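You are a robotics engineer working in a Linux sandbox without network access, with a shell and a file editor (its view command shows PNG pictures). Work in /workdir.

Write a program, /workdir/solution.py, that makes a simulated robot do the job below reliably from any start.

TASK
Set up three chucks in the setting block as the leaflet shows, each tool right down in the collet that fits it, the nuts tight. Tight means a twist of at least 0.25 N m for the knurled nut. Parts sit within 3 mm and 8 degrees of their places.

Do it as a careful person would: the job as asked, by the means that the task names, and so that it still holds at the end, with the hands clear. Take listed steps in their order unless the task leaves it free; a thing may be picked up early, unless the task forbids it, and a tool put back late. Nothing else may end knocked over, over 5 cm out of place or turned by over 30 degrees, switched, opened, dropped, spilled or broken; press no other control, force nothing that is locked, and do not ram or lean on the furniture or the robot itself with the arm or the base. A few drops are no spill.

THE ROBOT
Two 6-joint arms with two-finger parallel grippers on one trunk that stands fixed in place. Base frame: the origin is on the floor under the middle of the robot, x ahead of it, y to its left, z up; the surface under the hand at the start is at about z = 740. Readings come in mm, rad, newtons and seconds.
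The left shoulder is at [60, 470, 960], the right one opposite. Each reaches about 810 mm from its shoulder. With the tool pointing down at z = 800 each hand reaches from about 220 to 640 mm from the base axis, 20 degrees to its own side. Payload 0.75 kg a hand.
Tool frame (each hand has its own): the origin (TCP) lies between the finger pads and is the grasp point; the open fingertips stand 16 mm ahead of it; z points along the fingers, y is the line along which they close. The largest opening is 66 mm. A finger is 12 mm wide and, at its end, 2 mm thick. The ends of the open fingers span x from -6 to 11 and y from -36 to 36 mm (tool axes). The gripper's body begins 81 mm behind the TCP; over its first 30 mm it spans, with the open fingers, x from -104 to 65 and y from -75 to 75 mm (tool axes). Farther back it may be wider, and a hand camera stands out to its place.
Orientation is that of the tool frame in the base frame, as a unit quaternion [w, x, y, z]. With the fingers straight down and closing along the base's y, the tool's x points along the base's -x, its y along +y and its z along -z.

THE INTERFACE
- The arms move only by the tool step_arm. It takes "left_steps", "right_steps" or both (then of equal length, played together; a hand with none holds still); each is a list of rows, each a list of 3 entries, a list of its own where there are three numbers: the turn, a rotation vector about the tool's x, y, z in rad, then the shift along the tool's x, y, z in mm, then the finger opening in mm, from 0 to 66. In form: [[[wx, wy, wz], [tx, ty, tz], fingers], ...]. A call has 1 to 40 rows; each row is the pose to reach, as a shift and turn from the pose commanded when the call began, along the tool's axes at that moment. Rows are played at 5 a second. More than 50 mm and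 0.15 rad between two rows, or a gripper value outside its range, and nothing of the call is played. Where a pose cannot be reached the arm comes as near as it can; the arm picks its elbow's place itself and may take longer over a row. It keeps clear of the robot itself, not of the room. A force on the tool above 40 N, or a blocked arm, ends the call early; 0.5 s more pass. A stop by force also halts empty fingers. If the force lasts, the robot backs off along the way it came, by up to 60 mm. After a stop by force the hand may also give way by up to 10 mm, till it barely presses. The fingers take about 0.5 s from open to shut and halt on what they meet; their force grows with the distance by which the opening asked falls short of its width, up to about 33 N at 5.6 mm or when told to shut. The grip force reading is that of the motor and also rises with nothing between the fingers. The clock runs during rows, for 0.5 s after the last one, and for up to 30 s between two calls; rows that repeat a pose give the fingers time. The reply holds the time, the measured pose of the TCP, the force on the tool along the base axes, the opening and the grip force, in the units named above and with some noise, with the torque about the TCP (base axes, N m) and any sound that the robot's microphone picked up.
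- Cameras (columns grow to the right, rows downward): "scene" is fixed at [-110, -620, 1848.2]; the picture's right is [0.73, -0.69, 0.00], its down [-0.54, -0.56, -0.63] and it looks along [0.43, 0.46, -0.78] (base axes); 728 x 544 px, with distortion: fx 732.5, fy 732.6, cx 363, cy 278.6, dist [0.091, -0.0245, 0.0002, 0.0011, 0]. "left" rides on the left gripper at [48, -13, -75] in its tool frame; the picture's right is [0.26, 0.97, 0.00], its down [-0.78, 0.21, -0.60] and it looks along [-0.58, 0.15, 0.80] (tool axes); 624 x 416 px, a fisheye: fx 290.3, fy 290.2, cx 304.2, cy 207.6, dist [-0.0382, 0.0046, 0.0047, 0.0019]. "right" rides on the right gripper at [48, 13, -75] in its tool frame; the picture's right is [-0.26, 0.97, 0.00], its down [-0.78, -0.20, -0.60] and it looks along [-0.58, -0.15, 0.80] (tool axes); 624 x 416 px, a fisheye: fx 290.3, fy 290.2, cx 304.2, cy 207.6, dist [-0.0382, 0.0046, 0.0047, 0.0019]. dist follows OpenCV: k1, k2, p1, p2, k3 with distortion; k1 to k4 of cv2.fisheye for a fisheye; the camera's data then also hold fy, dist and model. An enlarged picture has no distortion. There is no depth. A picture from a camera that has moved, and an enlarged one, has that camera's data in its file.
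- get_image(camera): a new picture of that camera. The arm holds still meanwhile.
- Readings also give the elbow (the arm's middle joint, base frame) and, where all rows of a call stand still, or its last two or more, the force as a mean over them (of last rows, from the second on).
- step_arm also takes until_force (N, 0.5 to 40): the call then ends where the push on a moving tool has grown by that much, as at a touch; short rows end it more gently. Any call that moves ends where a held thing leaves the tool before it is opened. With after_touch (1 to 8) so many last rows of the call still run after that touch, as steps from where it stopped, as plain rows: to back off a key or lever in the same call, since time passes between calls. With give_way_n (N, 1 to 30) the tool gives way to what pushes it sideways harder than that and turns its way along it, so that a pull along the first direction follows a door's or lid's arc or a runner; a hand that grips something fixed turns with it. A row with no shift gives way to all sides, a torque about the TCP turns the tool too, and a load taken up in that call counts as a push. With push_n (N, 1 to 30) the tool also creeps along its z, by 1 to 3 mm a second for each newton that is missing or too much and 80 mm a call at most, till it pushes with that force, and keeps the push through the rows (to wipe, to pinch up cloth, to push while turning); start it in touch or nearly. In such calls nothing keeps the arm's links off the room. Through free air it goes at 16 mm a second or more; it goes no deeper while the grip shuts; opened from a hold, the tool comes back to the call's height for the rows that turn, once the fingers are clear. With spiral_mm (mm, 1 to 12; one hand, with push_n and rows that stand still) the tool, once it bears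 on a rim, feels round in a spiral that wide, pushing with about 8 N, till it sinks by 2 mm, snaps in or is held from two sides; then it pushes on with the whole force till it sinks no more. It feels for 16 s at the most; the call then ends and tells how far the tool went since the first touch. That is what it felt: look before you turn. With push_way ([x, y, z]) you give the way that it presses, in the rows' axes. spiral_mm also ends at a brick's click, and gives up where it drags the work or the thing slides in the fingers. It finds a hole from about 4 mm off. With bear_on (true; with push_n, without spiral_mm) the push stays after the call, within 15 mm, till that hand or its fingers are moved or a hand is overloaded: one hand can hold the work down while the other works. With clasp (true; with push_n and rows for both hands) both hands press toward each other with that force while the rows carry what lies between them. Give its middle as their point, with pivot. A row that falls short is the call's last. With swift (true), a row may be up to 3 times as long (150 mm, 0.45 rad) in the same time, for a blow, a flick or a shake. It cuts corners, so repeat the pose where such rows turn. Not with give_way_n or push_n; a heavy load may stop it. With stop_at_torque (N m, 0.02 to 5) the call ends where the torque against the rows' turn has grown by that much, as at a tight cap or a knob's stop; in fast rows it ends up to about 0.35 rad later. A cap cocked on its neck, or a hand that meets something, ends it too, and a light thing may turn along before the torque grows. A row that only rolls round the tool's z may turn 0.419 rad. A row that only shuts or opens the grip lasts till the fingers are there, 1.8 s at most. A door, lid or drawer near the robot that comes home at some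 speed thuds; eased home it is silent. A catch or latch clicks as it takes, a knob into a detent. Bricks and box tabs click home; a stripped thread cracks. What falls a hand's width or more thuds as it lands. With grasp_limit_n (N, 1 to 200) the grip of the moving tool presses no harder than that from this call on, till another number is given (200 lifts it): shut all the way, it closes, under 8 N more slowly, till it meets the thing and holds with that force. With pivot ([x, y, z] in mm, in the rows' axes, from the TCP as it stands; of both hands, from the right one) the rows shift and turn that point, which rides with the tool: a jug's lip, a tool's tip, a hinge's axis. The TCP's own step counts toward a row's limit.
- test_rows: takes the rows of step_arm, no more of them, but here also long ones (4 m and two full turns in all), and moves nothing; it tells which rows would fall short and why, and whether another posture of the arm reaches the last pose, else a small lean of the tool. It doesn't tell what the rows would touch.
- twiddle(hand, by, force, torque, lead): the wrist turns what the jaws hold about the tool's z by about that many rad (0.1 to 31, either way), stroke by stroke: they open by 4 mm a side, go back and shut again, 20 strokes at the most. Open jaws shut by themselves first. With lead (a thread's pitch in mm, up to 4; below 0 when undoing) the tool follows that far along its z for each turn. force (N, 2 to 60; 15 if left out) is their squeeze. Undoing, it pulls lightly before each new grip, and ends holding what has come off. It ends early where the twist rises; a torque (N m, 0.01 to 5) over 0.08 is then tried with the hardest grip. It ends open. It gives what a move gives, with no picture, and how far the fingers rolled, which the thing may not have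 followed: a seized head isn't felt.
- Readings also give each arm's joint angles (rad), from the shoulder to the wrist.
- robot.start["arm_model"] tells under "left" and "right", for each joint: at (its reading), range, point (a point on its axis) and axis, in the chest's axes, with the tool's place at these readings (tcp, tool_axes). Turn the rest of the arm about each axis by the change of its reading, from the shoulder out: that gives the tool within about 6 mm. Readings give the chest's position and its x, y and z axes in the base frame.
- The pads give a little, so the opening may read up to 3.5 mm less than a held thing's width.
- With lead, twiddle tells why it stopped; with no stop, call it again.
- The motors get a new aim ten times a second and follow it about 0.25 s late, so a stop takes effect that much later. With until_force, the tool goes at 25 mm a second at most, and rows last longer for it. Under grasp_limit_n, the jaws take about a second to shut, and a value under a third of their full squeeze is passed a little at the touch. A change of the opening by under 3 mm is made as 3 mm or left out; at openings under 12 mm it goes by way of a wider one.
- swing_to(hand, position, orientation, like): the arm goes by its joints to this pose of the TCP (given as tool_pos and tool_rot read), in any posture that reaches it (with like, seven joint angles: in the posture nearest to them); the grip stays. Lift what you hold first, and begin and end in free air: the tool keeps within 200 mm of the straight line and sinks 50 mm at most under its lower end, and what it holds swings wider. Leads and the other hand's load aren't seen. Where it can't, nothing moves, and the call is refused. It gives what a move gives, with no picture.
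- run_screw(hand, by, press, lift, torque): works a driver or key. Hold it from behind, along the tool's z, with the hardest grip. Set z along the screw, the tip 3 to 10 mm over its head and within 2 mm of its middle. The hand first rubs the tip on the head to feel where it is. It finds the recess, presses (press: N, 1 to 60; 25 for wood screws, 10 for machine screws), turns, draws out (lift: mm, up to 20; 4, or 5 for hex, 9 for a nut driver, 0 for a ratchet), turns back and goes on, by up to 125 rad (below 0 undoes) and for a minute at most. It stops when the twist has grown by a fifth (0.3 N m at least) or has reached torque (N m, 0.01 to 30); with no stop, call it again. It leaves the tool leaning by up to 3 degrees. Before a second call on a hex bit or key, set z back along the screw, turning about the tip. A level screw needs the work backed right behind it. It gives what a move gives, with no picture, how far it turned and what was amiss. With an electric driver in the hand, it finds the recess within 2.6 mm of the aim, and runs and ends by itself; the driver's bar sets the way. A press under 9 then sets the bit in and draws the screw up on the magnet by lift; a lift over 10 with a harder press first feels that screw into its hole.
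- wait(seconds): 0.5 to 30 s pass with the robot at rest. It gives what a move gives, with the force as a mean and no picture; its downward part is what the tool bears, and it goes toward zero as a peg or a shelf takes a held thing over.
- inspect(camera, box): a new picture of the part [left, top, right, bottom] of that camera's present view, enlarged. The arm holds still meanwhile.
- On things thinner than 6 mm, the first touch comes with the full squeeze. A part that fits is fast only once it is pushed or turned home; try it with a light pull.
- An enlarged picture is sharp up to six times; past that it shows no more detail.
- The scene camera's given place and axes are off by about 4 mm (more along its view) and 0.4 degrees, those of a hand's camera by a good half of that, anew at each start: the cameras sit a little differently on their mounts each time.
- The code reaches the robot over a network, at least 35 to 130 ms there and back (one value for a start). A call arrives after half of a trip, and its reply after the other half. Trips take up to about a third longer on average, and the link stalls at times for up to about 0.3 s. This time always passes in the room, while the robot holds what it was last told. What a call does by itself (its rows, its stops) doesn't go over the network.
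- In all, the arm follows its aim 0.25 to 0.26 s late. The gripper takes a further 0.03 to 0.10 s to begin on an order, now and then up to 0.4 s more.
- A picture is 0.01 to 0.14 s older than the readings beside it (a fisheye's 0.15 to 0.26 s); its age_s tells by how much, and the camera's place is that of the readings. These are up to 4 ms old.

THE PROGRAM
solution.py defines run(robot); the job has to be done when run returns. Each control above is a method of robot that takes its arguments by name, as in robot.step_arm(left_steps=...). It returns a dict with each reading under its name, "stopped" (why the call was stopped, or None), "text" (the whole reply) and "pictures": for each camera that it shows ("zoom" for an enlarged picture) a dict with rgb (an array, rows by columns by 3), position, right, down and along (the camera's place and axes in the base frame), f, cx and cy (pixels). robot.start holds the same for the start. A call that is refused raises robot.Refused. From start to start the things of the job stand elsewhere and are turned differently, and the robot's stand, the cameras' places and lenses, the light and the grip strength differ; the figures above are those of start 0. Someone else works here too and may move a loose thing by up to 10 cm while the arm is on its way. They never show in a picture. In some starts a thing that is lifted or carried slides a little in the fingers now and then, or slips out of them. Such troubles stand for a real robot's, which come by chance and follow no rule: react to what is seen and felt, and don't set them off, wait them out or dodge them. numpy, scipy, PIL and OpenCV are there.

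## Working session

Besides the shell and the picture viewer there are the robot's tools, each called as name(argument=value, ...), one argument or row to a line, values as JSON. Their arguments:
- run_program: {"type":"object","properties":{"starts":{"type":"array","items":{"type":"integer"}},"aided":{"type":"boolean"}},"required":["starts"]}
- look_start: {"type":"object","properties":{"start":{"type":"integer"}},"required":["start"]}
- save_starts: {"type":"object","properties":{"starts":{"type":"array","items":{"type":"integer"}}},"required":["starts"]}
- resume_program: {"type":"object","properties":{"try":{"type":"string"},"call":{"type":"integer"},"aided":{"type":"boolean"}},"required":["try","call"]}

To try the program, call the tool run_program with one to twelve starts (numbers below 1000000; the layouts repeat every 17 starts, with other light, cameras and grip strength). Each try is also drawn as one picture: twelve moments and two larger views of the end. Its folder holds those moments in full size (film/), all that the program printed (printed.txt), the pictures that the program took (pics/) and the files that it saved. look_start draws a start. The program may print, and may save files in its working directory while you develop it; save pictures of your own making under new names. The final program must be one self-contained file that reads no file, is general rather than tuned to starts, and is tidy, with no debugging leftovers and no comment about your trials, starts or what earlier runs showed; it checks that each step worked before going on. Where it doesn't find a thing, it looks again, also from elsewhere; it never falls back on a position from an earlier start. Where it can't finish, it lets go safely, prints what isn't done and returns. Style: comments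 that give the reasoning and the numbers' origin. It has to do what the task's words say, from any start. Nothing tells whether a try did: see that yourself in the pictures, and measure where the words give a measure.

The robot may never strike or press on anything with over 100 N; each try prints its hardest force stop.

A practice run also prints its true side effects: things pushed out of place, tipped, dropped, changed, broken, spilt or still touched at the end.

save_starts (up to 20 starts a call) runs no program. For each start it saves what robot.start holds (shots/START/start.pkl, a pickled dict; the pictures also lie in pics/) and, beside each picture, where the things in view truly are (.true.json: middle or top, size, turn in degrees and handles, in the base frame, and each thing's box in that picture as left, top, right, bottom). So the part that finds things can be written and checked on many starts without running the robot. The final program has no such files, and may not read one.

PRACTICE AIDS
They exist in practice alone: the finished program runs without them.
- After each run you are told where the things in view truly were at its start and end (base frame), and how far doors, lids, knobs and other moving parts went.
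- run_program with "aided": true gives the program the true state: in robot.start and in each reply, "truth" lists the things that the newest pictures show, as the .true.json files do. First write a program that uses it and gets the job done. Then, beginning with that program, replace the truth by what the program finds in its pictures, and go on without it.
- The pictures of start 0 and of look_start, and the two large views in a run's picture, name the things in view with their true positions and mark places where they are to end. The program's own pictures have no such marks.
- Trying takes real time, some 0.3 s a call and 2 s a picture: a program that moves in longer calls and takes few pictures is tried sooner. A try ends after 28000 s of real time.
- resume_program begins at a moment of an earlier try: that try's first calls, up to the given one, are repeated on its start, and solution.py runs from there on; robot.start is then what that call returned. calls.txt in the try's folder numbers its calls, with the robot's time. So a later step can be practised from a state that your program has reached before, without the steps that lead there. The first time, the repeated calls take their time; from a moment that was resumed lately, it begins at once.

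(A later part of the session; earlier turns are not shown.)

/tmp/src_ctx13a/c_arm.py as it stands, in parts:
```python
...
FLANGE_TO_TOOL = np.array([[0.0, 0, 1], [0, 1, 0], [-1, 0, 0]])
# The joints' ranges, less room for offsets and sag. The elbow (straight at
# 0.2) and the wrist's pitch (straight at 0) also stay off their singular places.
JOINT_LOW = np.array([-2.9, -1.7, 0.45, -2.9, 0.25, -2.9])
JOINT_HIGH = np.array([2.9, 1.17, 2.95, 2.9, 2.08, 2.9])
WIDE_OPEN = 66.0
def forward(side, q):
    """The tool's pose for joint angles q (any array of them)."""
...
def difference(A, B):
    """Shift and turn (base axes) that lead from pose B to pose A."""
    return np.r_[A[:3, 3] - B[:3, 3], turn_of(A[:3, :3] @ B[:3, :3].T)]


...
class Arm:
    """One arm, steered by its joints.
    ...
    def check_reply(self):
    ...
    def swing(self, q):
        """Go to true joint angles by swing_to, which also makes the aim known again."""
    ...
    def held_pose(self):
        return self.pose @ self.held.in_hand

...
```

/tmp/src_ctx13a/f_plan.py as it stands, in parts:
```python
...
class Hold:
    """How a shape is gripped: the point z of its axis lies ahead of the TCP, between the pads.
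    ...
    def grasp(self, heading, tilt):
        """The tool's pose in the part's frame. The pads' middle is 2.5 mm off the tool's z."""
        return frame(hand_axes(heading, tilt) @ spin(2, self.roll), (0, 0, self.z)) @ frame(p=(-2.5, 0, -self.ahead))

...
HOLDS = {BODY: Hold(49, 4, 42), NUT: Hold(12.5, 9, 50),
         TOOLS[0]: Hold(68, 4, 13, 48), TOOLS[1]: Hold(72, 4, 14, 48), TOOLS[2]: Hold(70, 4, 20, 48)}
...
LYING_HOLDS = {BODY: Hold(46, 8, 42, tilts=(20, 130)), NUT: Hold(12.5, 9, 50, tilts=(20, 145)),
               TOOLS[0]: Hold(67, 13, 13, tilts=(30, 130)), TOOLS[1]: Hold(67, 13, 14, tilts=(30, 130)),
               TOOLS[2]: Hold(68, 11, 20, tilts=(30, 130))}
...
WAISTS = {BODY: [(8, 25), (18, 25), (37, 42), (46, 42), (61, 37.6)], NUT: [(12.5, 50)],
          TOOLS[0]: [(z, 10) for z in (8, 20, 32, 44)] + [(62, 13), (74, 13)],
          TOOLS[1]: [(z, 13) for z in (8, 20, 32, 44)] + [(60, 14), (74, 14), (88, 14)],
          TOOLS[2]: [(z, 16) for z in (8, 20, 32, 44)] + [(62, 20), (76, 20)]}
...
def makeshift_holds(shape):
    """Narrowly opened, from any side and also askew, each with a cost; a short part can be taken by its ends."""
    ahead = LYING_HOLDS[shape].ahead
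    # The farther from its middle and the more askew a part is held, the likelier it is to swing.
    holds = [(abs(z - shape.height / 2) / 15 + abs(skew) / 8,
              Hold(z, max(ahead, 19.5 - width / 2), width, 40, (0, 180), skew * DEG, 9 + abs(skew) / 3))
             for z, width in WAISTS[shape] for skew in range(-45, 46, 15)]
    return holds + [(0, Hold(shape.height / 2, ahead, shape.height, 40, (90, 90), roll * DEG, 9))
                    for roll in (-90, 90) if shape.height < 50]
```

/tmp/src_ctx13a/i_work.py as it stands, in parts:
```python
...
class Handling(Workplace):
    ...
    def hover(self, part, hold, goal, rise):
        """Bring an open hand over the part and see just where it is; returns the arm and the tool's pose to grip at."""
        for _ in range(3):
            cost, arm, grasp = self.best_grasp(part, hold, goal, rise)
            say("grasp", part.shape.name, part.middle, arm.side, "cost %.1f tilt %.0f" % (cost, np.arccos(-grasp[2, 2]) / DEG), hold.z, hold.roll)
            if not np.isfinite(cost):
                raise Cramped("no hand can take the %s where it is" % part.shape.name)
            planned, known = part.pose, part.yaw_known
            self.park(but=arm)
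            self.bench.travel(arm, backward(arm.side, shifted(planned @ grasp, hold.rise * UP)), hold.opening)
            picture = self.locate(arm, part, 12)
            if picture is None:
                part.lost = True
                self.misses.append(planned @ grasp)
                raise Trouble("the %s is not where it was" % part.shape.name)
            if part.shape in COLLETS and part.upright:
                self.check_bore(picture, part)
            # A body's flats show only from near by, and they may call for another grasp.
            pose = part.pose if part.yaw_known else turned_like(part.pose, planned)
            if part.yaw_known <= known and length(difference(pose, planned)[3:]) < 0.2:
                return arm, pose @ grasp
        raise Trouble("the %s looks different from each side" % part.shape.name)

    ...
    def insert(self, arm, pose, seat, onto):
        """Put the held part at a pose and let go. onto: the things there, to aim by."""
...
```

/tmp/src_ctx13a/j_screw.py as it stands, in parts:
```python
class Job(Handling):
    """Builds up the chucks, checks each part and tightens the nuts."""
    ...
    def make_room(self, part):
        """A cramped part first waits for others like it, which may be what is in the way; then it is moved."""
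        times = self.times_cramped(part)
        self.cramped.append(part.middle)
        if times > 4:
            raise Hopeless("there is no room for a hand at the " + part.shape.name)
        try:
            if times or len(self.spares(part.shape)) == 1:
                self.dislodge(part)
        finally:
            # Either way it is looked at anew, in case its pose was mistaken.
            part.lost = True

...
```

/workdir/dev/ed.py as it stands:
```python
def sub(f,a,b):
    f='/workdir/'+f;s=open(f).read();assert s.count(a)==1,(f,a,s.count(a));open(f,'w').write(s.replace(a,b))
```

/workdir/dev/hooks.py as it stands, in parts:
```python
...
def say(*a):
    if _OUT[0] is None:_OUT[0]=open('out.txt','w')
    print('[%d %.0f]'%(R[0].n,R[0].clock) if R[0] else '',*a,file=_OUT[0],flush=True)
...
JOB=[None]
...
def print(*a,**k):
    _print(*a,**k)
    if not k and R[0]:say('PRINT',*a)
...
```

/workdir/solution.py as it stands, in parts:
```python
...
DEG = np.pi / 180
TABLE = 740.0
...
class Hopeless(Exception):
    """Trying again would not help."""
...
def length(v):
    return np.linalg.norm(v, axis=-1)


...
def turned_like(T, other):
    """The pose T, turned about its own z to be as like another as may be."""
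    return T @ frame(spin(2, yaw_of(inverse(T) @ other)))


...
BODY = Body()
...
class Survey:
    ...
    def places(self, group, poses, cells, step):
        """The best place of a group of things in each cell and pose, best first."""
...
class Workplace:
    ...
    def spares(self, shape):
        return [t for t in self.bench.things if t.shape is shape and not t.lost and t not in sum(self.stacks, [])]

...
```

```bash
cd /workdir && python3 - <<'E'
import sys;sys.path.insert(0,'dev')
from ed import sub
sub('src/c_arm.py','''# The joints' ranges, less room for offsets and sag. The elbow (straight at
# 0.2) and the wrist's pitch (straight at 0) also stay off their singular places.
''','''# The joints' ranges, less room for offsets and sag; the shoulder needs little, as it sags toward its
# end. The elbow (straight at 0.2) and the wrist's pitch (straight at 0) stay off their singular places.
''')
sub('src/c_arm.py','JOINT_HIGH = np.array([2.9, 1.17,','JOINT_HIGH = np.array([2.9, 1.2,')
sub('src/f_plan.py','''    ahead = LYING_HOLDS[shape].ahead
    # The farther from its middle and the more askew a part is held, the likelier it is to swing.
    holds = [(abs(z - shape.height / 2) / 15 + abs(skew) / 8,
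              Hold(z, max(ahead, 19.5 - width / 2), width, 40, (0, 180), skew * DEG, 9 + abs(skew) / 3))
             for z, width in WAISTS[shape] for skew in range(-45, 46, 15)]
    return holds + [(0, Hold(shape.height / 2, ahead, shape.height, 40, (90, 90), roll * DEG, 9))
                    for roll in (-90, 90) if shape.height < 50]
''','''    ahead = LYING_HOLDS[shape].ahead
    # The farther from its middle and the more askew a part is held, the likelier it is to swing.
    # At the end of an arm's reach the very fingertips have to do: just past the part's axis, or
    # even short of it, on flanks that slope by 17 degrees, which is still within the pads' friction.
    holds = [(abs(z - shape.height / 2) / 15 + abs(skew) / 8 + risk,
              Hold(z, depth, width, 40, (0, 180), skew * DEG, 9 + abs(skew) / 3))
             for z, width in WAISTS[shape] for skew in range(-45, 46, 15)
             for risk, depth in ((0, max(ahead, 19.5 - width / 2)), (2.5, 15), (7, 16 + width / 7))]
    return holds + [(0, Hold(shape.height / 2, ahead, shape.height, 40, (90, 90), roll * DEG, 9))
                    for roll in (-90, 90) if shape.height < 50]

''')
sub('src/i_work.py','''            # A body's flats show only from near by, and they may call for another grasp.
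            pose = part.pose if part.yaw_known else turned_like(part.pose, planned)
            if part.yaw_known <= known and length(difference(pose, planned)[3:]) < 0.2:
''','''            # A standing body's flats show only from near by, and they may call for another grasp.
            by_flats = part.yaw_known and hold is HOLDS[BODY]
            pose = part.pose if by_flats else turned_like(part.pose, planned)
            if by_flats <= known and length(difference(pose, planned)[3:]) < 0.2:
''')
sub('src/j_screw.py','''        """A cramped part first waits for others like it, which may be what is in the way; then it is moved."""''',
'''        """A cramped part first waits for like ones near by, which may be what is in the way; then it is moved."""''')
sub('src/j_screw.py','''            if times or len(self.spares(part.shape)) == 1:
''','''            if times or sum(length(t.middle - part.middle) < 130 for t in self.spares(part.shape)) == 1:
''')
sub('src/i_work.py','''arm.side, "cost %.1f tilt %.0f" % (cost, np.arccos(-grasp[2, 2]) / DEG), hold.z, hold.roll)''','''arm.side, "cost %.1f tilt %.0f" % (cost, np.arccos(-grasp[2, 2]) / DEG), hold.z, round(hold.roll / DEG), hold.ahead)''')
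E
cat > dev/x37.py <<'E'
# far-back bodies are dropped early in their first carry; ends when the bodies are seated
_rng=[None];_left=[2];_play3=Arm.play;_seen=[]
def _drop(s,aims,opening=None,**o):
    if _rng[0] is None:_rng[0]=np.random.default_rng(int(s.robot.start['pictures']['scene']['position'][0]*10)%9973)
    p=s.held
    if p and _left[0] and len(aims)>=4 and s.opening==0 and len(s.hold.tilts) not in (1,37) and p.home[0,3]>JOB[0].block.pose[0,3]+60 and s.held_pose[2,3]>TABLE+25:
        ok=[k for k in range(2,len(aims)) if (lambda P:P[2]<TABLE+110 and P[0]>JOB[0].block.pose[0,3]+50)((forward(s.side,aims[k]+s.error[:6])@p.in_hand)[:3,3])]
        if ok:
            k=int(_rng[0].choice(ok));_left[0]-=1
            _play3(s,aims[:k],opening,**o);say('DROP',p.shape.name,s.held_pose[:3,3])
            s.held=None;_play3(s,[aims[k]],s.gap+6);_play3(s,[aims[k]],0);s.held=p;s.check_reply()
    return _play3(s,aims,opening,**o)
Arm.play=_drop
_fit=Job.fit_next
def _fit2(s,k):
    if len(s.stacks[k]):raise Hopeless('BODIES DONE')
    _fit(s,k)
Job.fit_next=_fit2
E
python3 dev/build.py dev/x37.py; sed -n '/^def makeshift_holds/,/^Seat = /p' solution.py; python3 -c "
for s in (329,346,363,330,331,332,336,343):print(s,s%17)"
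```

```text
def makeshift_holds(shape):
    """Narrowly opened, from any side and also askew, each with a cost; a short part can be taken by its ends."""
    ahead = LYING_HOLDS[shape].ahead
    # The farther from its middle and the more askew a part is held, the likelier it is to swing.
    # At the end of an arm's reach the very fingertips have to do: just past the part's axis, or
    # even short of it, on flanks that slope by 17 degrees, which is still within the pads' friction.
    holds = [(abs(z - shape.height / 2) / 15 + abs(skew) / 8 + risk,
              Hold(z, depth, width, 40, (0, 180), skew * DEG, 9 + abs(skew) / 3))
             for z, width in WAISTS[shape] for skew in range(-45, 46, 15)
             for risk, depth in ((0, max(ahead, 19.5 - width / 2)), (2.5, 15), (7, 16 + width / 7))]
    return holds + [(0, Hold(shape.height / 2, ahead, shape.height, 40, (90, 90), roll * DEG, 9))
                    for roll in (-90, 90) if shape.height < 50]


# --------------------------------------------------------------- calibration

# Standard deviations of Arm.error: joint offsets, then the camera's seat (shift, turn).
ARM_DOUBT = np.r_[0.015, 0.015, 0.02, 0.04, 0.04, 0.04, 2, 2, 2, 0.004, 0.004, 0.004]


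def view_joints(arm, bench, point, count, distances=(220, 270, 340), hiding=None):
    """Up to count postures, as unlike as may be, from which the hand camera sees a point past the
    fingers, and if it can, past all that is on the bench hiding."""
    bearing = np.arctan2(*(point - SHOULDER[arm.side])[1::-1])
    heading, tilt, roll, far = (v.ravel() for v in np.meshgrid(
        np.arange(-60, 61, 15) * DEG, np.arange(0, 61, 10) * DEG, np.array([-30, 0, 30]) * DEG, distances))
    R = hand_axes(bearing + heading, tilt) @ spin(2, roll)
    poses = frame(R, point - R @ arm.seat[:3, 3] - far[:, None] * (R @ unit(np.array([-0.1, 0, 1]))))
    q = backward(arm.side, poses)
    fine = joint_room(q) > 0.12
    fine[fine] = bench.hand_clearance(poses[fine], WIDE_OPEN) > 20
    if hiding:
        eyes = (poses @ arm.seat)[:, None, :3, 3]
        sights = point + np.arange(50, 150, 10)[:, None] * unit(eyes - point)
        clear = fine & (hiding.distance(sights.reshape(-1, 3)).reshape(len(q), -1).min(1) > 10)
        fine = clear if clear.any() else fine
    q, far = q[fine], far[fine]
    chosen = [int(np.argmin(length(q - q.mean(0)) + far / 100))] if len(q) else []
    while len(chosen) < min(count, len(q)):
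        chosen.append(int(np.argmax(length(q[:, None] - q[chosen]).min(1) / far)))
    return q[chosen]


class Sighting:
    """The setting block as one hand picture shows it."""

    def __init__(self, arm, picture, block, slack):
        self.arm, self.picture = arm, picture
        sight = unit(block.middle - picture.eye)
        rolled = [motion(np.r_[0, 0, 0, a * DEG * sight], block.middle) @ block.pose for a in range(-8, 9, 2)]
        self.fit(seek(picture, BLOCK, rolled, grid(slack, 2, across(sight)), 1.2)[:3], (5, 3, 2, 1, 0.6))

    def fit(self, poses, reaches):
        picture = self.picture
        fit = best_fit(picture, BLOCK, poses, doubts(10, 10, 10, 0.06, 0.06, 0.06), reaches)
        self.sound = fit.share > 0.6 and fit.good > 40
        self.seen = inverse(picture.pose) @ fit.poses[0] @ frame(p=(0, 0, BLOCK.height / 2))
        # Besides the fit's own doubt, the arm's links yield by some tenths of a mm.
        scatter = np.diag(np.repeat([0.25, 0.001], 3) ** 2)
        self.root = np.linalg.cholesky(np.linalg.inv(np.linalg.inv(fit.information + 1e-6 * np.eye(6)) + scatter)).T

    def misfit(self, error, block_pose):
        return self.root @ difference(self.arm.camera(self.picture.read, error) @ self.seen,
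                                      block_pose @ frame(p=(0, 0, BLOCK.height / 2)))


def adjust(arms, block, guess, sightings):
    """Set the arms' errors and the block's pose so that all sightings agree."""
    def unpacked(u):
        errors = {arm: u[3 + 12 * k:15 + 12 * k] * ARM_DOUBT for k, arm in enumerate(arms)}
        return errors, guess @ standing(10 * u[0], 10 * u[1], 0, 0.02 * u[2])

    def misfits(u):
        errors, pose = unpacked(u)
        return np.concatenate([u] + [s.misfit(errors[s.arm], pose) for s in sightings if s.sound])

    errors, block.pose = unpacked(least_squares(misfits, np.zeros(3 + 12 * len(arms)), loss="soft_l1", f_scale=2.5).x)
    for arm in arms:
        arm.error = errors[arm]


def calibrate(arms, block):
    """Learn where the hands truly are from their pictures of the bolted block."""
    # Nothing else is known yet: keep above the tallest tool and short of the leaflet.
    bench = Bench([ANYTHING], Leaflets(block.pose[0, 3] + 110))
    guess, sightings = block.pose, []
    for arm in arms:
        own = []
        for q in view_joints(arm, bench, block.middle, 14):
            if bench.route(arm, q) is None:
                continue
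            bench.travel(arm, q)
            own.append(Sighting(arm, arm.eye.take(), block, 24 if any(s.sound for s in own) else 60))
            adjust(arms, block, guess, sightings + own)
            if sum(s.sound for s in own) == 7:
                break
        if sum(s.sound for s in own) < 4:
            raise Trouble("the %s hand's camera does not find the setting block" % arm.side)
        sightings += own
        bench.travel(arm, arm.parking)
    for s in sightings:
        s.picture.pose = s.arm.camera(s.picture.read)
        s.fit([block.pose], (2, 1, 0.6))
    adjust(arms, block, guess, sightings)


# ------------------------------------------------------------------- the work

# The leaflet's chucks T1 to T3, each from the bottom up.
CHUCKS = [(BODY, collet, tool, NUT) for collet, tool in zip(COLLETS, TOOLS)]
LIKE_PARTS = [([NUT], 3), ([BODY], 3), (COLLETS, 3)] + [([tool], 1) for tool in TOOLS]


class Workplace:
    """The arms and what is known of the bench; it keeps that knowledge up to date."""

    def __init__(self, robot):
        self.arms = [Arm(robot, side) for side in ("right", "left")]
        self.scene = Camera(robot)
        self.block = self.first_survey = None
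        self.first_things, self.searches = [], 0
        self.bench = Bench([])
        self.stacks = [[], [], []]
        self.misses = []          # tool poses at which a part could not be taken
        self.cramped = []         # places where a part left no room for a hand

    def prepare(self):
        """Find the setting block, and bring both hands and the scene camera to agree on it."""
        for arm in self.arms:
            arm.swing(arm.parking)
        yaws = np.arange(-12, 13, 2) * DEG
        fits = (Survey(self.scene.take()).slabs(BLOCK, yaws, [])
                or Survey(self.scene.mosaic(BENCH_CORNERS, 1.2)).slabs(BLOCK, yaws, [], any_colour=True))
        if not fits:
            raise Hopeless("the setting block is not in sight")
        self.block = fits[0].thing
        calibrate(self.arms, self.block)
        self.bench = Bench([self.block])
        view, block = self.scene.view, self.block
        picture = self.scene.take(apply(block.pose, BLOCK.outline(BLOCK.height)[:, 0]), 25)
        shift = (seek(picture, BLOCK, [block.pose], grid(30, 1.5), 1.0)[0] - block.pose)[:3, 3]
        doubt = doubts(3, 3, 5, 0.005, 0.005, 0.005, view.pose[:3, :3])
        fit = Fit([picture], [block], doubt, (3, 2, 1, 0.6), pivot=view.eye,
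                  start=np.r_[np.linalg.solve(doubt[:3, :3], shift), 0, 0, 0])
        view.pose = inverse(fit.move) @ view.pose

    def socket(self, k):
        """The pose of a body that is home in socket k, a little deeper if anything."""
        return self.block.pose @ frame(p=(0, BLOCK.SOCKETS[k], BLOCK.height + 1 - BODY.SHANK_LENGTH))

    def on_block(self, thing):
        return any(length((thing.pose - self.socket(k))[:2, 3]) < 15 for k in range(3))

    def park(self, but=None):
        for arm in self.arms:
            if arm is not but and np.abs(arm.joints - arm.parking).max() > 0.1:
                self.bench.travel(arm, arm.parking, None if arm.held else WIDE_OPEN)

    def find(self, shape):
        """The part of this shape to fit next; it looks again if need be."""
        if not self.spares(shape) or self.disturbed():
            self.survey()
        if not self.spares(shape):
            self.survey()
        if not self.spares(shape):
            raise Hopeless("no %s is in sight" % shape.name)
        # One that is cramped waits till its neighbours are gone. One that is stuck in a chuck or has
        # fallen onto the block is in the way and comes first. Else from left to right, as the sockets go.
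        return max(self.spares(shape), key=lambda t: (
            -self.times_cramped(t), self.on_block(t) or t.middle[2] > TABLE + 45, t.pose[1, 3]))

    def times_cramped(self, part):
        return sum(length(place - part.middle) < 20 for place in self.cramped)

    def spares(self, shape):
        return [t for t in self.bench.things if t.shape is shape and not t.lost and t not in sum(self.stacks, [])]

    def disturbed(self):
        """Whether a loose thing has left its place, as far as the arms leave the bench in view."""
        if any(thing.lost for thing in self.bench.things):
            return True
        picture = self.scene.take().past(self.arms)
        grain = Grain(picture, 0.5)
        for thing in self.bench.things:
            if picture.shows(picture.project(thing.points)).all() and not self.on_block(thing):
                E = picture.edges_of([thing], self.bench.besides(thing))
                # A thing in its place scores 0.35 or more, the bare bench 0.15 at most.
                if len(E) > 15 and grain.score(E, grid(6, 1.5)).max() < 0.22:
                    say("GONE", thing.shape.name, thing.middle, grain.score(E, grid(6, 1.5)).max())
                    return True
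        return False

    def missing(self, shapes, count=1):
        """How many of count things of some like shapes are still to be found."""
        return count - sum(thing.shape in shapes for thing in self.bench.things)

    def survey(self):
        """Find anew all that stands or lies loose on the bench."""
        self.park()
        survey, before = Survey(self.scene.mosaic(BENCH_CORNERS, 1.6).past(self.arms)), self.bench
        kept = [t for t in before.things if not t.lost
                and (self.on_block(t) or survey.still_shows(t, before.besides(t)))]
        bench = self.bench = Bench(kept)
        self.add_blocks(survey)
        # A block that is not found again is more likely hidden than gone.
        bench.things += [t for t in before.things if isinstance(t.shape, Slab) and self.missing([t.shape])]
        bench.clutter = Clutter(survey, self.block, bench.things)
        self.look_back([t for t in before.besides(*kept) if not t.lost])
        self.add_parts(survey, False, trust=not self.first_survey)
        if self.first_survey:
            self.hunt(survey, before.besides(*kept))
        self.add_parts(survey, True)
        self.search(survey.picture)
        self.name_collets([t for t in bench.things if t.shape in COLLETS and t not in kept])
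        bench.clutter = Clutter(survey, self.block, bench.things)
        if not self.first_survey:
            self.first_survey, self.first_things = survey, [copy(t) for t in bench.things]
        say("survey", [(t.shape.name[:8], *np.round(t.middle[:2]).tolist()) + (() if t.upright else ("lying",)) for t in bench.things if t not in kept])

    def add_blocks(self, survey):
        """Add the wooden blocks, and the tools that stand in theirs, as far as they are missing."""
        things, yaws = self.bench.things, np.arange(0, 180, 3) * DEG
        fits = [fit for shape in (TOOL_BLOCK, CHUCK_BLOCK) if self.missing([shape])
                for fit in survey.slabs(shape, yaws, things)]
        # Either block fits the other's edges by half, so each place goes to the one that fits it best.
        for block in [fit.thing for fit in sorted(fits, key=lambda f: -f.share)]:
            core = apply(block.pose, block.shape.points * [0.5, 0.8, 0] + 20 * UP)
            if self.missing([block.shape]) and all(t.distance(core).min() > 0 for t in things):
                things.append(block)
        for tool_block in [t for t in things if t.shape is TOOL_BLOCK]:
            things += survey.tools_in(tool_block, [tool for tool in TOOLS if self.missing([tool])])

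    def look_back(self, doubted):
        """From afar a part may only be hard to make out; so look closely where it was, and into empty tool holes."""
        things = self.bench.things
        holes = [(TOOLS, t.pose @ hole) for t in things if t.shape is TOOL_BLOCK for hole in TOOL_HOLES]
        for shapes, pose in [([t.shape], t.pose) for t in doubted] + holes:
            shapes = [s for like, count in LIKE_PARTS for s in like if s in shapes and self.missing(like, count)]
            part = shapes and has_room(Thing(shapes[0], pose), things) and self.close_look(shapes, [pose])
            if part:
                things.append(part)

    def add_parts(self, survey, lying, trust=False):
        """Add those missing parts that stand, or lie, on the bench. trust: a clear fit needs no close look."""
        things = self.bench.things
        # The leaflet's drawings of the parts must not be taken for parts.
        cells = list(survey.cells(max(self.bench.clutter.foot - 30, self.block.pose[0, 3] + 105)))
        # A part that has slipped may also stand on one of the blocks, unless it is as slim as a tool.
        tops = [apply(t.pose, (0, y, t.shape.height)) for t in things if isinstance(t.shape, Slab)
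                for y in np.linspace(-0.8, 0.8, 6) * t.shape.half[1] if self.first_survey and not lying]
        for shapes, count in LIKE_PARTS:
            # A tool that seems to stand on the bench stands in its block, if that is not found yet.
            if not self.missing(shapes, count) or shapes[0] in TOOLS and not lying and self.missing([TOOL_BLOCK]):
                continue
            fits, refuted = survey.parts(shapes, things, cells + tops * (shapes[0] not in TOOLS), lying), []
            for fit in fits:
                if not self.missing(shapes, count) or len(refuted) == 3:
                    break
                if not has_room(fit.thing, things) or any(length(fit.thing.middle - p) < 25 for p in refuted):
                    continue
                # From afar, other things can match up to two thirds of a part's edges.
                if trust and fit.share > 0.72:
                    part = fit.thing
                else:
                    poses = [f.poses[0] for f in fits if length(f.thing.middle - fit.thing.middle) < 25]
                    part = self.close_look(shapes, poses if lying else poses[:1])
                if part:
                    things.append(part)
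                else:
                    refuted.append(fit.thing.middle)

    def hunt(self, survey, gone):
        """Look for missing parts wherever the bench has changed since the first survey. gone: as last seen."""
        things = self.bench.things
        gone = [t for t in gone if all(length(t.middle - found.middle) > 8 for found in things)]
        for shapes, count in LIKE_PARTS:
            for part in [t for t in gone if t.shape in shapes][:self.missing(shapes, count)]:
                moved = [t for t in things if all(length(t.middle - f.middle) > 4 for f in self.first_things)]
                below = np.r_[part.middle[:2], TABLE + 25]
                spots = chain(survey.patches(self.first_survey, moved, part.middle), [below])
                part = next(filter(None, (self.pin_down(shapes, spot) for spot in spots)), None)
                if part is None:
                    break
                things.append(part)

    def pin_down(self, shapes, spot):
        """Find a fallen part near a spot in three of a hand's pictures; one would leave its depth and lean in doubt."""
        arm, half = self.nearest_arm(spot), 25 + shapes[0].height / 2
        pictures = [arm.eye.take(spot[None], half + 30) for _ in self.views(arm, spot, 3, (190, 220, 260, 320))]
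        part = pictures and fallen_part(pictures, shapes, spot, half, self.bench.things)
        return self.settled(part, pictures) if part else None

    def close_look(self, shapes, poses):
        """Try the scene camera's guesses at a part on a hand's pictures; returns the part that they bear out."""
        typical, things = shapes[len(shapes) // 2], self.bench.things
        middles = np.array([Thing(typical, pose).middle for pose in poses])
        arm, lean = self.nearest_arm(middles[0]), 0.006 if lean_of(poses[0]) < DEG else 0.05
        doubt, reaches = doubts(2, 2, 2, lean, lean, lean), (3, 2, 1.5, 1, 0.6, 0.5)
        for _ in self.views(arm, np.median(middles, 0), 2, (190, 220, 260, 320)):
            picture = arm.eye.take(middles, typical.height / 2 + 20)
            fit = max((best_fit(picture, s, seek(picture, s, poses, grid(12, 1), 0.8)[:15], doubt, reaches, things)
                       for s in shapes), key=lambda f: f.good)
            say("close", fit.thing.shape.name, fit.thing.middle, round(lean_of(fit.thing.pose) / DEG), fit.good, fit.seen)
            sketch(picture, [fit], "close")
            part = self.settled(fit.thing, [picture]) if fit.share > 0.6 and fit.good > 20 else None
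            if part:
                return part
        return None

    def settled(self, part, pictures):
        """A part that a hand's pictures show, if it can be there; one that stands on the bench is set plumb."""
        if part.points[:, 2].min() < TABLE - 6 or not has_room(part, self.bench.things):
            return None
        if part.shape in COLLETS and part.upright:
            part.bore = bore_of(max(pictures, key=lambda p: unit(p.eye - part.middle)[2]), part)
        if lean_of(part.pose) < 6 * DEG and part.pose[2, 3] < TABLE + 5:
            part.pose = standing(*part.middle[:2], TABLE, yaw_of(part.pose))
        return part

    def nearest_arm(self, point):
        return min(self.arms, key=lambda arm: length(point - SHOULDER[arm.side]))

    def views(self, arm, point, count, distances):
        """Bring a hand's camera to unlike views of a point, one by one, above whatever may be on the bench."""
        lofty = Bench([ANYTHING] + self.bench.things, self.bench.clutter)
        self.park(but=arm)
        arm.leave()
        for q in view_joints(arm, lofty, point, count, distances, self.bench):
            if lofty.route(arm, q, WIDE_OPEN) is not None:
                lofty.travel(arm, q, WIDE_OPEN)
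                yield q

    def search(self, overview):
        """While parts are missing, look for them with the hands, first where the scene camera saw least."""
        field, bench = np.c_[grid(100, 20, np.eye(2)), np.zeros(100)], self.bench
        # Every other search looks from between the places of the last one.
        odd = self.searches % 2
        self.searches += 1
        points = [np.array([x - 40 * odd, y, TABLE]) for y in range(-390 - 85 * odd, 390, 170) for x in (310, 460, 610)]
        points.sort(key=lambda p: np.mean(overview.shows(overview.project(p + field))
                                          & overview.unhidden(p + field, bench.things)))
        for lying in (False, True):
            for point in points:
                if not any(self.missing(*like) for like in LIKE_PARTS):
                    return
                arm = self.nearest_arm(point)
                for _ in self.views(arm, point, 1, (270, 340)):
                    survey = Survey(arm.eye.take(point + field, 30))
                    before = list(bench.things)  # dev
                    self.add_blocks(survey)
                    self.add_parts(survey, lying)
                    say("search", point, [(t.shape.name, t.middle.round(), t.upright) for t in bench.besides(*before)])

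    def name_collets(self, collets):
        """Tell newly found collets apart by their bores; one that can't be looked into is what is left over."""
        shapes = [s for s in COLLETS if s not in [t.shape for t in self.bench.besides(*collets)]]
        for collet in [t for t in collets if t.upright and not t.bore]:
            self.park()
            picture = self.scene.take(collet.middle[None])
            fit = Fit([picture], [collet], doubts(2, 2, 1), (1.5, 1, 0.6), self.bench.besides(collet))
            collet.bore = bore_of(picture, fit.thing)
        say("bores", np.array([t.bore or 0 for t in collets]))
        names = min(permutations(shapes, len(collets)),
                    key=lambda order: sum(((t.bore or s.bore) - s.bore) ** 2 for t, s in zip(collets, order)))
        for collet, shape in zip(collets, names):
            collet.shape = shape

    def locate(self, arm, part, slack):
        """Find a resting part within slack of its place; returns the hand's picture, or None."""
        others = self.bench.besides(part)
        picture = arm.eye.take(part.points, slack + 3)
        plumb = lean_of(part.pose) < 2 * DEG
        poses = [motion(np.r_[z * UP, a * UP], part.middle) @ part.pose
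                 for z in (-2.5, 0, 2.5) for a in ([0] if plumb else np.arange(-4, 5) * 0.03)]
        doubt = doubts(2, 2, 2, 0.006, 0.006) if plumb else doubts(2, 2, 2, 0.03, 0.03, 0.03)
        poses = [part.pose] + seek(picture, part.shape, poses, grid(slack, 0.7), 0.7, others)[:4]
        fit = best_fit(picture, part.shape, poses, doubt, (2.5, 1.5, 1, 0.7, 0.5, 0.4), others)
        say("locate", part.shape.name, fit.poses[0][:3, 3] - part.pose[:3, 3], fit.good, fit.seen)
        if fit.share < 0.5:
            sketch(picture, [fit], "unfound")
            return None
        part.pose = fit.poses[0]
        if part.shape is BODY:
            self.read_yaw(picture, part)
        return picture

    def read_yaw(self, picture, body):
        """Turn a body's pose so that its flats lie as the pictures so far show them."""
        others, yaws = self.bench.besides(body), np.arange(0, 180, 3) * DEG
        scores = yaw_scores(picture, body, others, yaws)
        say("yaw1", round(wrapped(yaws[scores.argmax()], np.pi) / DEG), "%.3f" % scores.max())
        # A shank that is hidden or in the dark scores less than this.
        if scores.max() < 0.1:
            return
        # In any one view the flats' corners, 67 degrees apart, can pass for each other; so views add up.
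        scores = scores + body.flats
        best = wrapped(yaws[scores.argmax()], np.pi)
        rival = scores[np.abs(wrapped(yaws - best, np.pi)) > 15 * DEG].max()
        say("yaw", round(best / DEG), "%.3f %.3f" % (scores.max(), rival))
        body.flats, body.yaw_known = np.roll(scores, -scores.argmax()), scores.max() > 1.12 * rival
        body.pose = body.pose @ standing(0, 0, 0, best)
        if body.in_hand is not None:
            body.home = body.home @ standing(0, 0, 0, best)
        doubt = doubts(0.3, 0.3, 0.3, 0.002, 0.002, 0.025, body.pose[:3, :3])
        body.pose = Fit([picture], [body], doubt, (1, 0.5, 0.4), others).poses[0]

    def look_in_hand(self, arm, also=np.zeros((0, 3)), fresh=False):
        """Measure how the part sits in the fingers; fresh: they have only just shut on it.
        Returns the picture, which also takes in some points, or None if it doesn't show the part."""
        part, others = arm.held, self.bench.besides(arm.held)
        part.pose = arm.held_pose
        picture = arm.eye.take(np.vstack([part.points, part.points - (0 if fresh else 18) * UP, also]), 4)
        part.pose, tcp, pinch = arm.held_pose, arm.pose[:3, 3], arm.pose[:3, 1]
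        ahead = unit(np.cross(pinch, part.pose[:3, 2]))
        along = np.cross(ahead, pinch)
        axes = np.stack([ahead, pinch, along], 1)

        def turned(axis, most):
            return [motion(np.r_[0, 0, 0, a * DEG * axis], tcp) @ part.pose for a in range(-most, most + 1, 2)]

        def worth(fit):
            """One picture tells little about depth, so the farther a fit strays, the better it has to be."""
            move = fit.poses[0] @ inverse(part.pose)
            sideways, _, slide = np.abs((apply(move, tcp) - tcp) @ axes)
            swivel = abs(turn_of(move[:3, :3]) @ pinch) / DEG
            return fit.merit / (1 + min(0.03 * slide, 0.1) + min(0.04 * (sideways + swivel), 0.5))

        if fresh:
            # The shutting fingers push it over the bench and set it parallel to themselves.
            doubt = doubts(1.5, 1.5, 0.7, 0.01, 0.01, 0.01)
            searches = [(doubt, turned(ahead, 6), grid(5, 0.5) + z * UP) for z in (-1, 0, 1)]
        else:
            # Between flat pads it can only slide along them and swivel about the line that joins them.
            doubt, wide = doubts(1, 0.2, 1, 0.002, 0.02, 0.002, axes), doubts(1, 1, 1, 0.01, 0.02, 0.01, axes)
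            shifts = grid(40, 1.0, [ahead, along])
            searches = [(doubt, [part.pose], np.arange(-40, 12, 0.5)[:, None] * along),
                        (wide, turned(pinch, 4), grid(3, 0.5, [ahead, along])),
                        (wide, turned(ahead, 2), grid(3, 0.6, [ahead, pinch, along])),
                        (wide, turned(pinch, 32), shifts[(np.abs(shifts @ ahead) < 8) & (shifts @ along < 12)])]
        fits = [Fit([picture], [part], doubt, (1, 0.5, 0.4), others, tcp)]
        for doubt, poses, shifts in searches:
            fits += [Fit([picture], [Thing(part.shape, pose)], doubt, (1.5, 1, 0.5, 0.4), others, tcp)
                     for pose in seek(picture, part.shape, poses, shifts, 0.5, others)[:3]]
        fit = max(fits, key=worth)
        say("in hand", part.shape.name, fresh, *[x for f in (fits[0], fit, max(fits, key=lambda f: f.merit)) for x in ((difference(f.poses[0], part.pose).reshape(2, 3) @ axes * [[1], [57]]).ravel().round(1), "%d/%d" % (f.good, f.seen))])
        if fit.share < 0.55:
            sketch(picture, [fit], "unheld")
            return None
        # A round part's turn about its axis is of no account, and must not make the hand swing round.
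        part.pose = fit.poses[0] if part.shape is BODY else turned_like(fit.poses[0], part.pose)
        # One clear view of the flats scores about 0.3, a dim one half of that.
        if part.shape is BODY and not (part.yaw_known and np.max(part.flats) > 0.3):
            self.read_yaw(picture, part)
        part.in_hand = inverse(arm.pose) @ part.pose
        return picture

    def align(self, picture, things, about):
        """The small motion that brings the block and what is on it to where a picture shows them."""
        fit = Fit([picture], things, doubts(2, 2, 0.5, 0.002, 0.002, 0.004), (2, 1, 0.5, 0.4),
                  self.bench.besides(*things), about)
        say("align", fit.doubt @ fit.u * [1, 1, 1, 57, 57, 57], fit.good, fit.seen)
        return fit.move if fit.share > 0.3 else np.eye(4)

    def look_on_block(self, arm, part, seat):
        """The fit of a part that should be at a seat, measured against what is under it."""
        under = [t for t in self.bench.besides(part) if self.on_block(t) and not t.lost]
        part.pose = seat
        picture = arm.eye.take(part.points, 14)
        picture.pose = inverse(self.align(picture, under, seat[:3, 3])) @ picture.pose
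        others = self.bench.besides(part)
        poses = [seat] + seek(picture, part.shape, [seat], np.arange(-6, 35, 0.4)[:, None] * UP, 0.4, others)[:2]
        fit = best_fit(picture, part.shape, poses, doubts(0.5, 0.5, 2, 0.02, 0.02), (1.5, 1, 0.5, 0.4), others)
        say("SEATED", part.shape.name, difference(fit.poses[0], seat) * [1, 1, 1, 57, 57, 57], fit.good, fit.seen)
        sketch(picture, [fit], "seated")
        return fit


# How a part goes into its place.
#   height: of its foot above the socket's floor, once it is there
#   short:  it is let go this far above that; below 0 it is aimed deeper, to be sure that it bears
#   depth:  how far above that aim it meets the rim
#   safe:   within this of the aim it is so far in that it can't topple
#   push:   the most that it is pushed with (N); from about 11 N on it would slide in the fingers
#   slack:  how far above its height it may be measured afterwards
Seat = namedtuple("Seat", "height short depth safe push slack")
329 6
346 6
363 6
330 7
331 8
332 9
336 13
343 3
```

```bash
cd /workdir && ls && ls dev src && cat dev/x37.py && diff -ru /tmp/src_ctx13a src | head -200
```

```text
dev
pics
runs
shots
solution.py
src
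start0
dev:
P.py
S.py
build.py
bundle.py
cal1.py
cal2.py
cal3.py
chk.py
ed.py
ev.sh
hooks.py
hyst.py
lay.py
lg.py
lib0.py
lint.py
mont.py
mos.py
ms.py
plot.py
prof.py
sag.py
slips.py
t70.py
t70b.py
t72.py
t72b.py
tcam.py
tcr.py
tfall.py
tin.py
tleaf.py
tnu.py
tnu2.py
tnu3.py
tnu4.py
trel.py
tsur.py
util.py
vis0.py
x1.py
x10.py
x11.py
x12.py
x13.py
x14.py
x2.py
x3.py
x30.py
x31.py
x32.py
x33.py
x34.py
x35.py
x36.py
x37.py
x4.py
x5.py
x6.py
x7.py
x8.py
x9.py
xlib.py

src:
a_base.py
b_shapes.py
c_arm.py
d_sight.py
e_survey.py
f_plan.py
g_calibrate.py
h_job.py
i_work.py
j_screw.py
# far-back bodies are dropped early in their first carry; ends when the bodies are seated
_rng=[None];_left=[2];_play3=Arm.play;_seen=[]
def _drop(s,aims,opening=None,**o):
    if _rng[0] is None:_rng[0]=np.random.default_rng(int(s.robot.start['pictures']['scene']['position'][0]*10)%9973)
    p=s.held
    if p and _left[0] and len(aims)>=4 and s.opening==0 and len(s.hold.tilts) not in (1,37) and p.home[0,3]>JOB[0].block.pose[0,3]+60 and s.held_pose[2,3]>TABLE+25:
        ok=[k for k in range(2,len(aims)) if (lambda P:P[2]<TABLE+110 and P[0]>JOB[0].block.pose[0,3]+50)((forward(s.side,aims[k]+s.error[:6])@p.in_hand)[:3,3])]
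        if ok:
            k=int(_rng[0].choice(ok));_left[0]-=1
            _play3(s,aims[:k],opening,**o);say('DROP',p.shape.name,s.held_pose[:3,3])
            s.held=None;_play3(s,[aims[k]],s.gap+6);_play3(s,[aims[k]],0);s.held=p;s.check_reply()
    return _play3(s,aims,opening,**o)
Arm.play=_drop
_fit=Job.fit_next
def _fit2(s,k):
    if len(s.stacks[k]):raise Hopeless('BODIES DONE')
    _fit(s,k)
Job.fit_next=_fit2
diff -ru /tmp/src_ctx13a/c_arm.py src/c_arm.py
--- /tmp/src_ctx13a/c_arm.py	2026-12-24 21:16:18.003314612 +0000
+++ src/c_arm.py	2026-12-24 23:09:16.072152013 +0000
@@ -7,10 +7,10 @@
 # The left arm counts some joints the other way round; the third reading is a dummy.
 JOINT_SIGN = {"left": np.array([-1, 1, 1, -1, 1, -1]), "right": np.ones(6)}
 FLANGE_TO_TOOL = np.array([[0.0, 0, 1], [0, 1, 0], [-1, 0, 0]])
-# The joints' ranges, less room for offsets and sag. The elbow (straight at
-# 0.2) and the wrist's pitch (straight at 0) also stay off their singular places.
+# The joints' ranges, less room for offsets and sag; the shoulder needs little, as it sags toward its
+# end. The elbow (straight at 0.2) and the wrist's pitch (straight at 0) stay off their singular places.
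 JOINT_LOW = np.array([-2.9, -1.7, 0.45, -2.9, 0.25, -2.9])
-JOINT_HIGH = np.array([2.9, 1.17, 2.95, 2.9, 2.08, 2.9])
+JOINT_HIGH = np.array([2.9, 1.2, 2.95, 2.9, 2.08, 2.9])
 WIDE_OPEN = 66.0
 
 
diff -ru /tmp/src_ctx13a/f_plan.py src/f_plan.py
--- /tmp/src_ctx13a/f_plan.py	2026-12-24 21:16:18.002817610 +0000
+++ src/f_plan.py	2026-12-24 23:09:16.072756630 +0000
@@ -151,9 +151,13 @@
     """Narrowly opened, from any side and also askew, each with a cost; a short part can be taken by its ends."""
     ahead = LYING_HOLDS[shape].ahead
     # The farther from its middle and the more askew a part is held, the likelier it is to swing.
-    holds = [(abs(z - shape.height / 2) / 15 + abs(skew) / 8,
-              Hold(z, max(ahead, 19.5 - width / 2), width, 40, (0, 180), skew * DEG, 9 + abs(skew) / 3))
-             for z, width in WAISTS[shape] for skew in range(-45, 46, 15)]
+    # At the end of an arm's reach the very fingertips have to do: just past the part's axis, or
+    # even short of it, on flanks that slope by 17 degrees, which is still within the pads' friction.
+    holds = [(abs(z - shape.height / 2) / 15 + abs(skew) / 8 + risk,
+              Hold(z, depth, width, 40, (0, 180), skew * DEG, 9 + abs(skew) / 3))
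+             for z, width in WAISTS[shape] for skew in range(-45, 46, 15)
+             for risk, depth in ((0, max(ahead, 19.5 - width / 2)), (2.5, 15), (7, 16 + width / 7))]
     return holds + [(0, Hold(shape.height / 2, ahead, shape.height, 40, (90, 90), roll * DEG, 9))
                     for roll in (-90, 90) if shape.height < 50]
 
+
diff -ru /tmp/src_ctx13a/i_work.py src/i_work.py
--- /tmp/src_ctx13a/i_work.py	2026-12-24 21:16:18.003153279 +0000
+++ src/i_work.py	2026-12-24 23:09:16.073392122 +0000
@@ -49,7 +49,7 @@
         """Bring an open hand over the part and see just where it is; returns the arm and the tool's pose to grip at."""
         for _ in range(3):
             cost, arm, grasp = self.best_grasp(part, hold, goal, rise)
-            say("grasp", part.shape.name, part.middle, arm.side, "cost %.1f tilt %.0f" % (cost, np.arccos(-grasp[2, 2]) / DEG), hold.z, hold.roll)
+            say("grasp", part.shape.name, part.middle, arm.side, "cost %.1f tilt %.0f" % (cost, np.arccos(-grasp[2, 2]) / DEG), hold.z, round(hold.roll / DEG), hold.ahead)
             if not np.isfinite(cost):
                 raise Cramped("no hand can take the %s where it is" % part.shape.name)
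             planned, known = part.pose, part.yaw_known
@@ -62,9 +62,10 @@
                 raise Trouble("the %s is not where it was" % part.shape.name)
             if part.shape in COLLETS and part.upright:
                 self.check_bore(picture, part)
-            # A body's flats show only from near by, and they may call for another grasp.
-            pose = part.pose if part.yaw_known else turned_like(part.pose, planned)
-            if part.yaw_known <= known and length(difference(pose, planned)[3:]) < 0.2:
+            # A standing body's flats show only from near by, and they may call for another grasp.
+            by_flats = part.yaw_known and hold is HOLDS[BODY]
+            pose = part.pose if by_flats else turned_like(part.pose, planned)
+            if by_flats <= known and length(difference(pose, planned)[3:]) < 0.2:
                 return arm, pose @ grasp
         raise Trouble("the %s looks different from each side" % part.shape.name)
 
diff -ru /tmp/src_ctx13a/j_screw.py src/j_screw.py
--- /tmp/src_ctx13a/j_screw.py	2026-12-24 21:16:18.003348423 +0000
+++ src/j_screw.py	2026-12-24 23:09:16.073277513 +0000
@@ -29,13 +29,13 @@
         stack.append(part)
 
     def make_room(self, part):
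-        """A cramped part first waits for others like it, which may be what is in the way; then it is moved."""
+        """A cramped part first waits for like ones near by, which may be what is in the way; then it is moved."""
         times = self.times_cramped(part)
         self.cramped.append(part.middle)
         if times > 4:
             raise Hopeless("there is no room for a hand at the " + part.shape.name)
         try:
-            if times or len(self.spares(part.shape)) == 1:
+            if times or sum(length(t.middle - part.middle) < 130 for t in self.spares(part.shape)) == 1:
                 self.dislodge(part)
         finally:
             # Either way it is looked at anew, in case its pose was mistaken.
```

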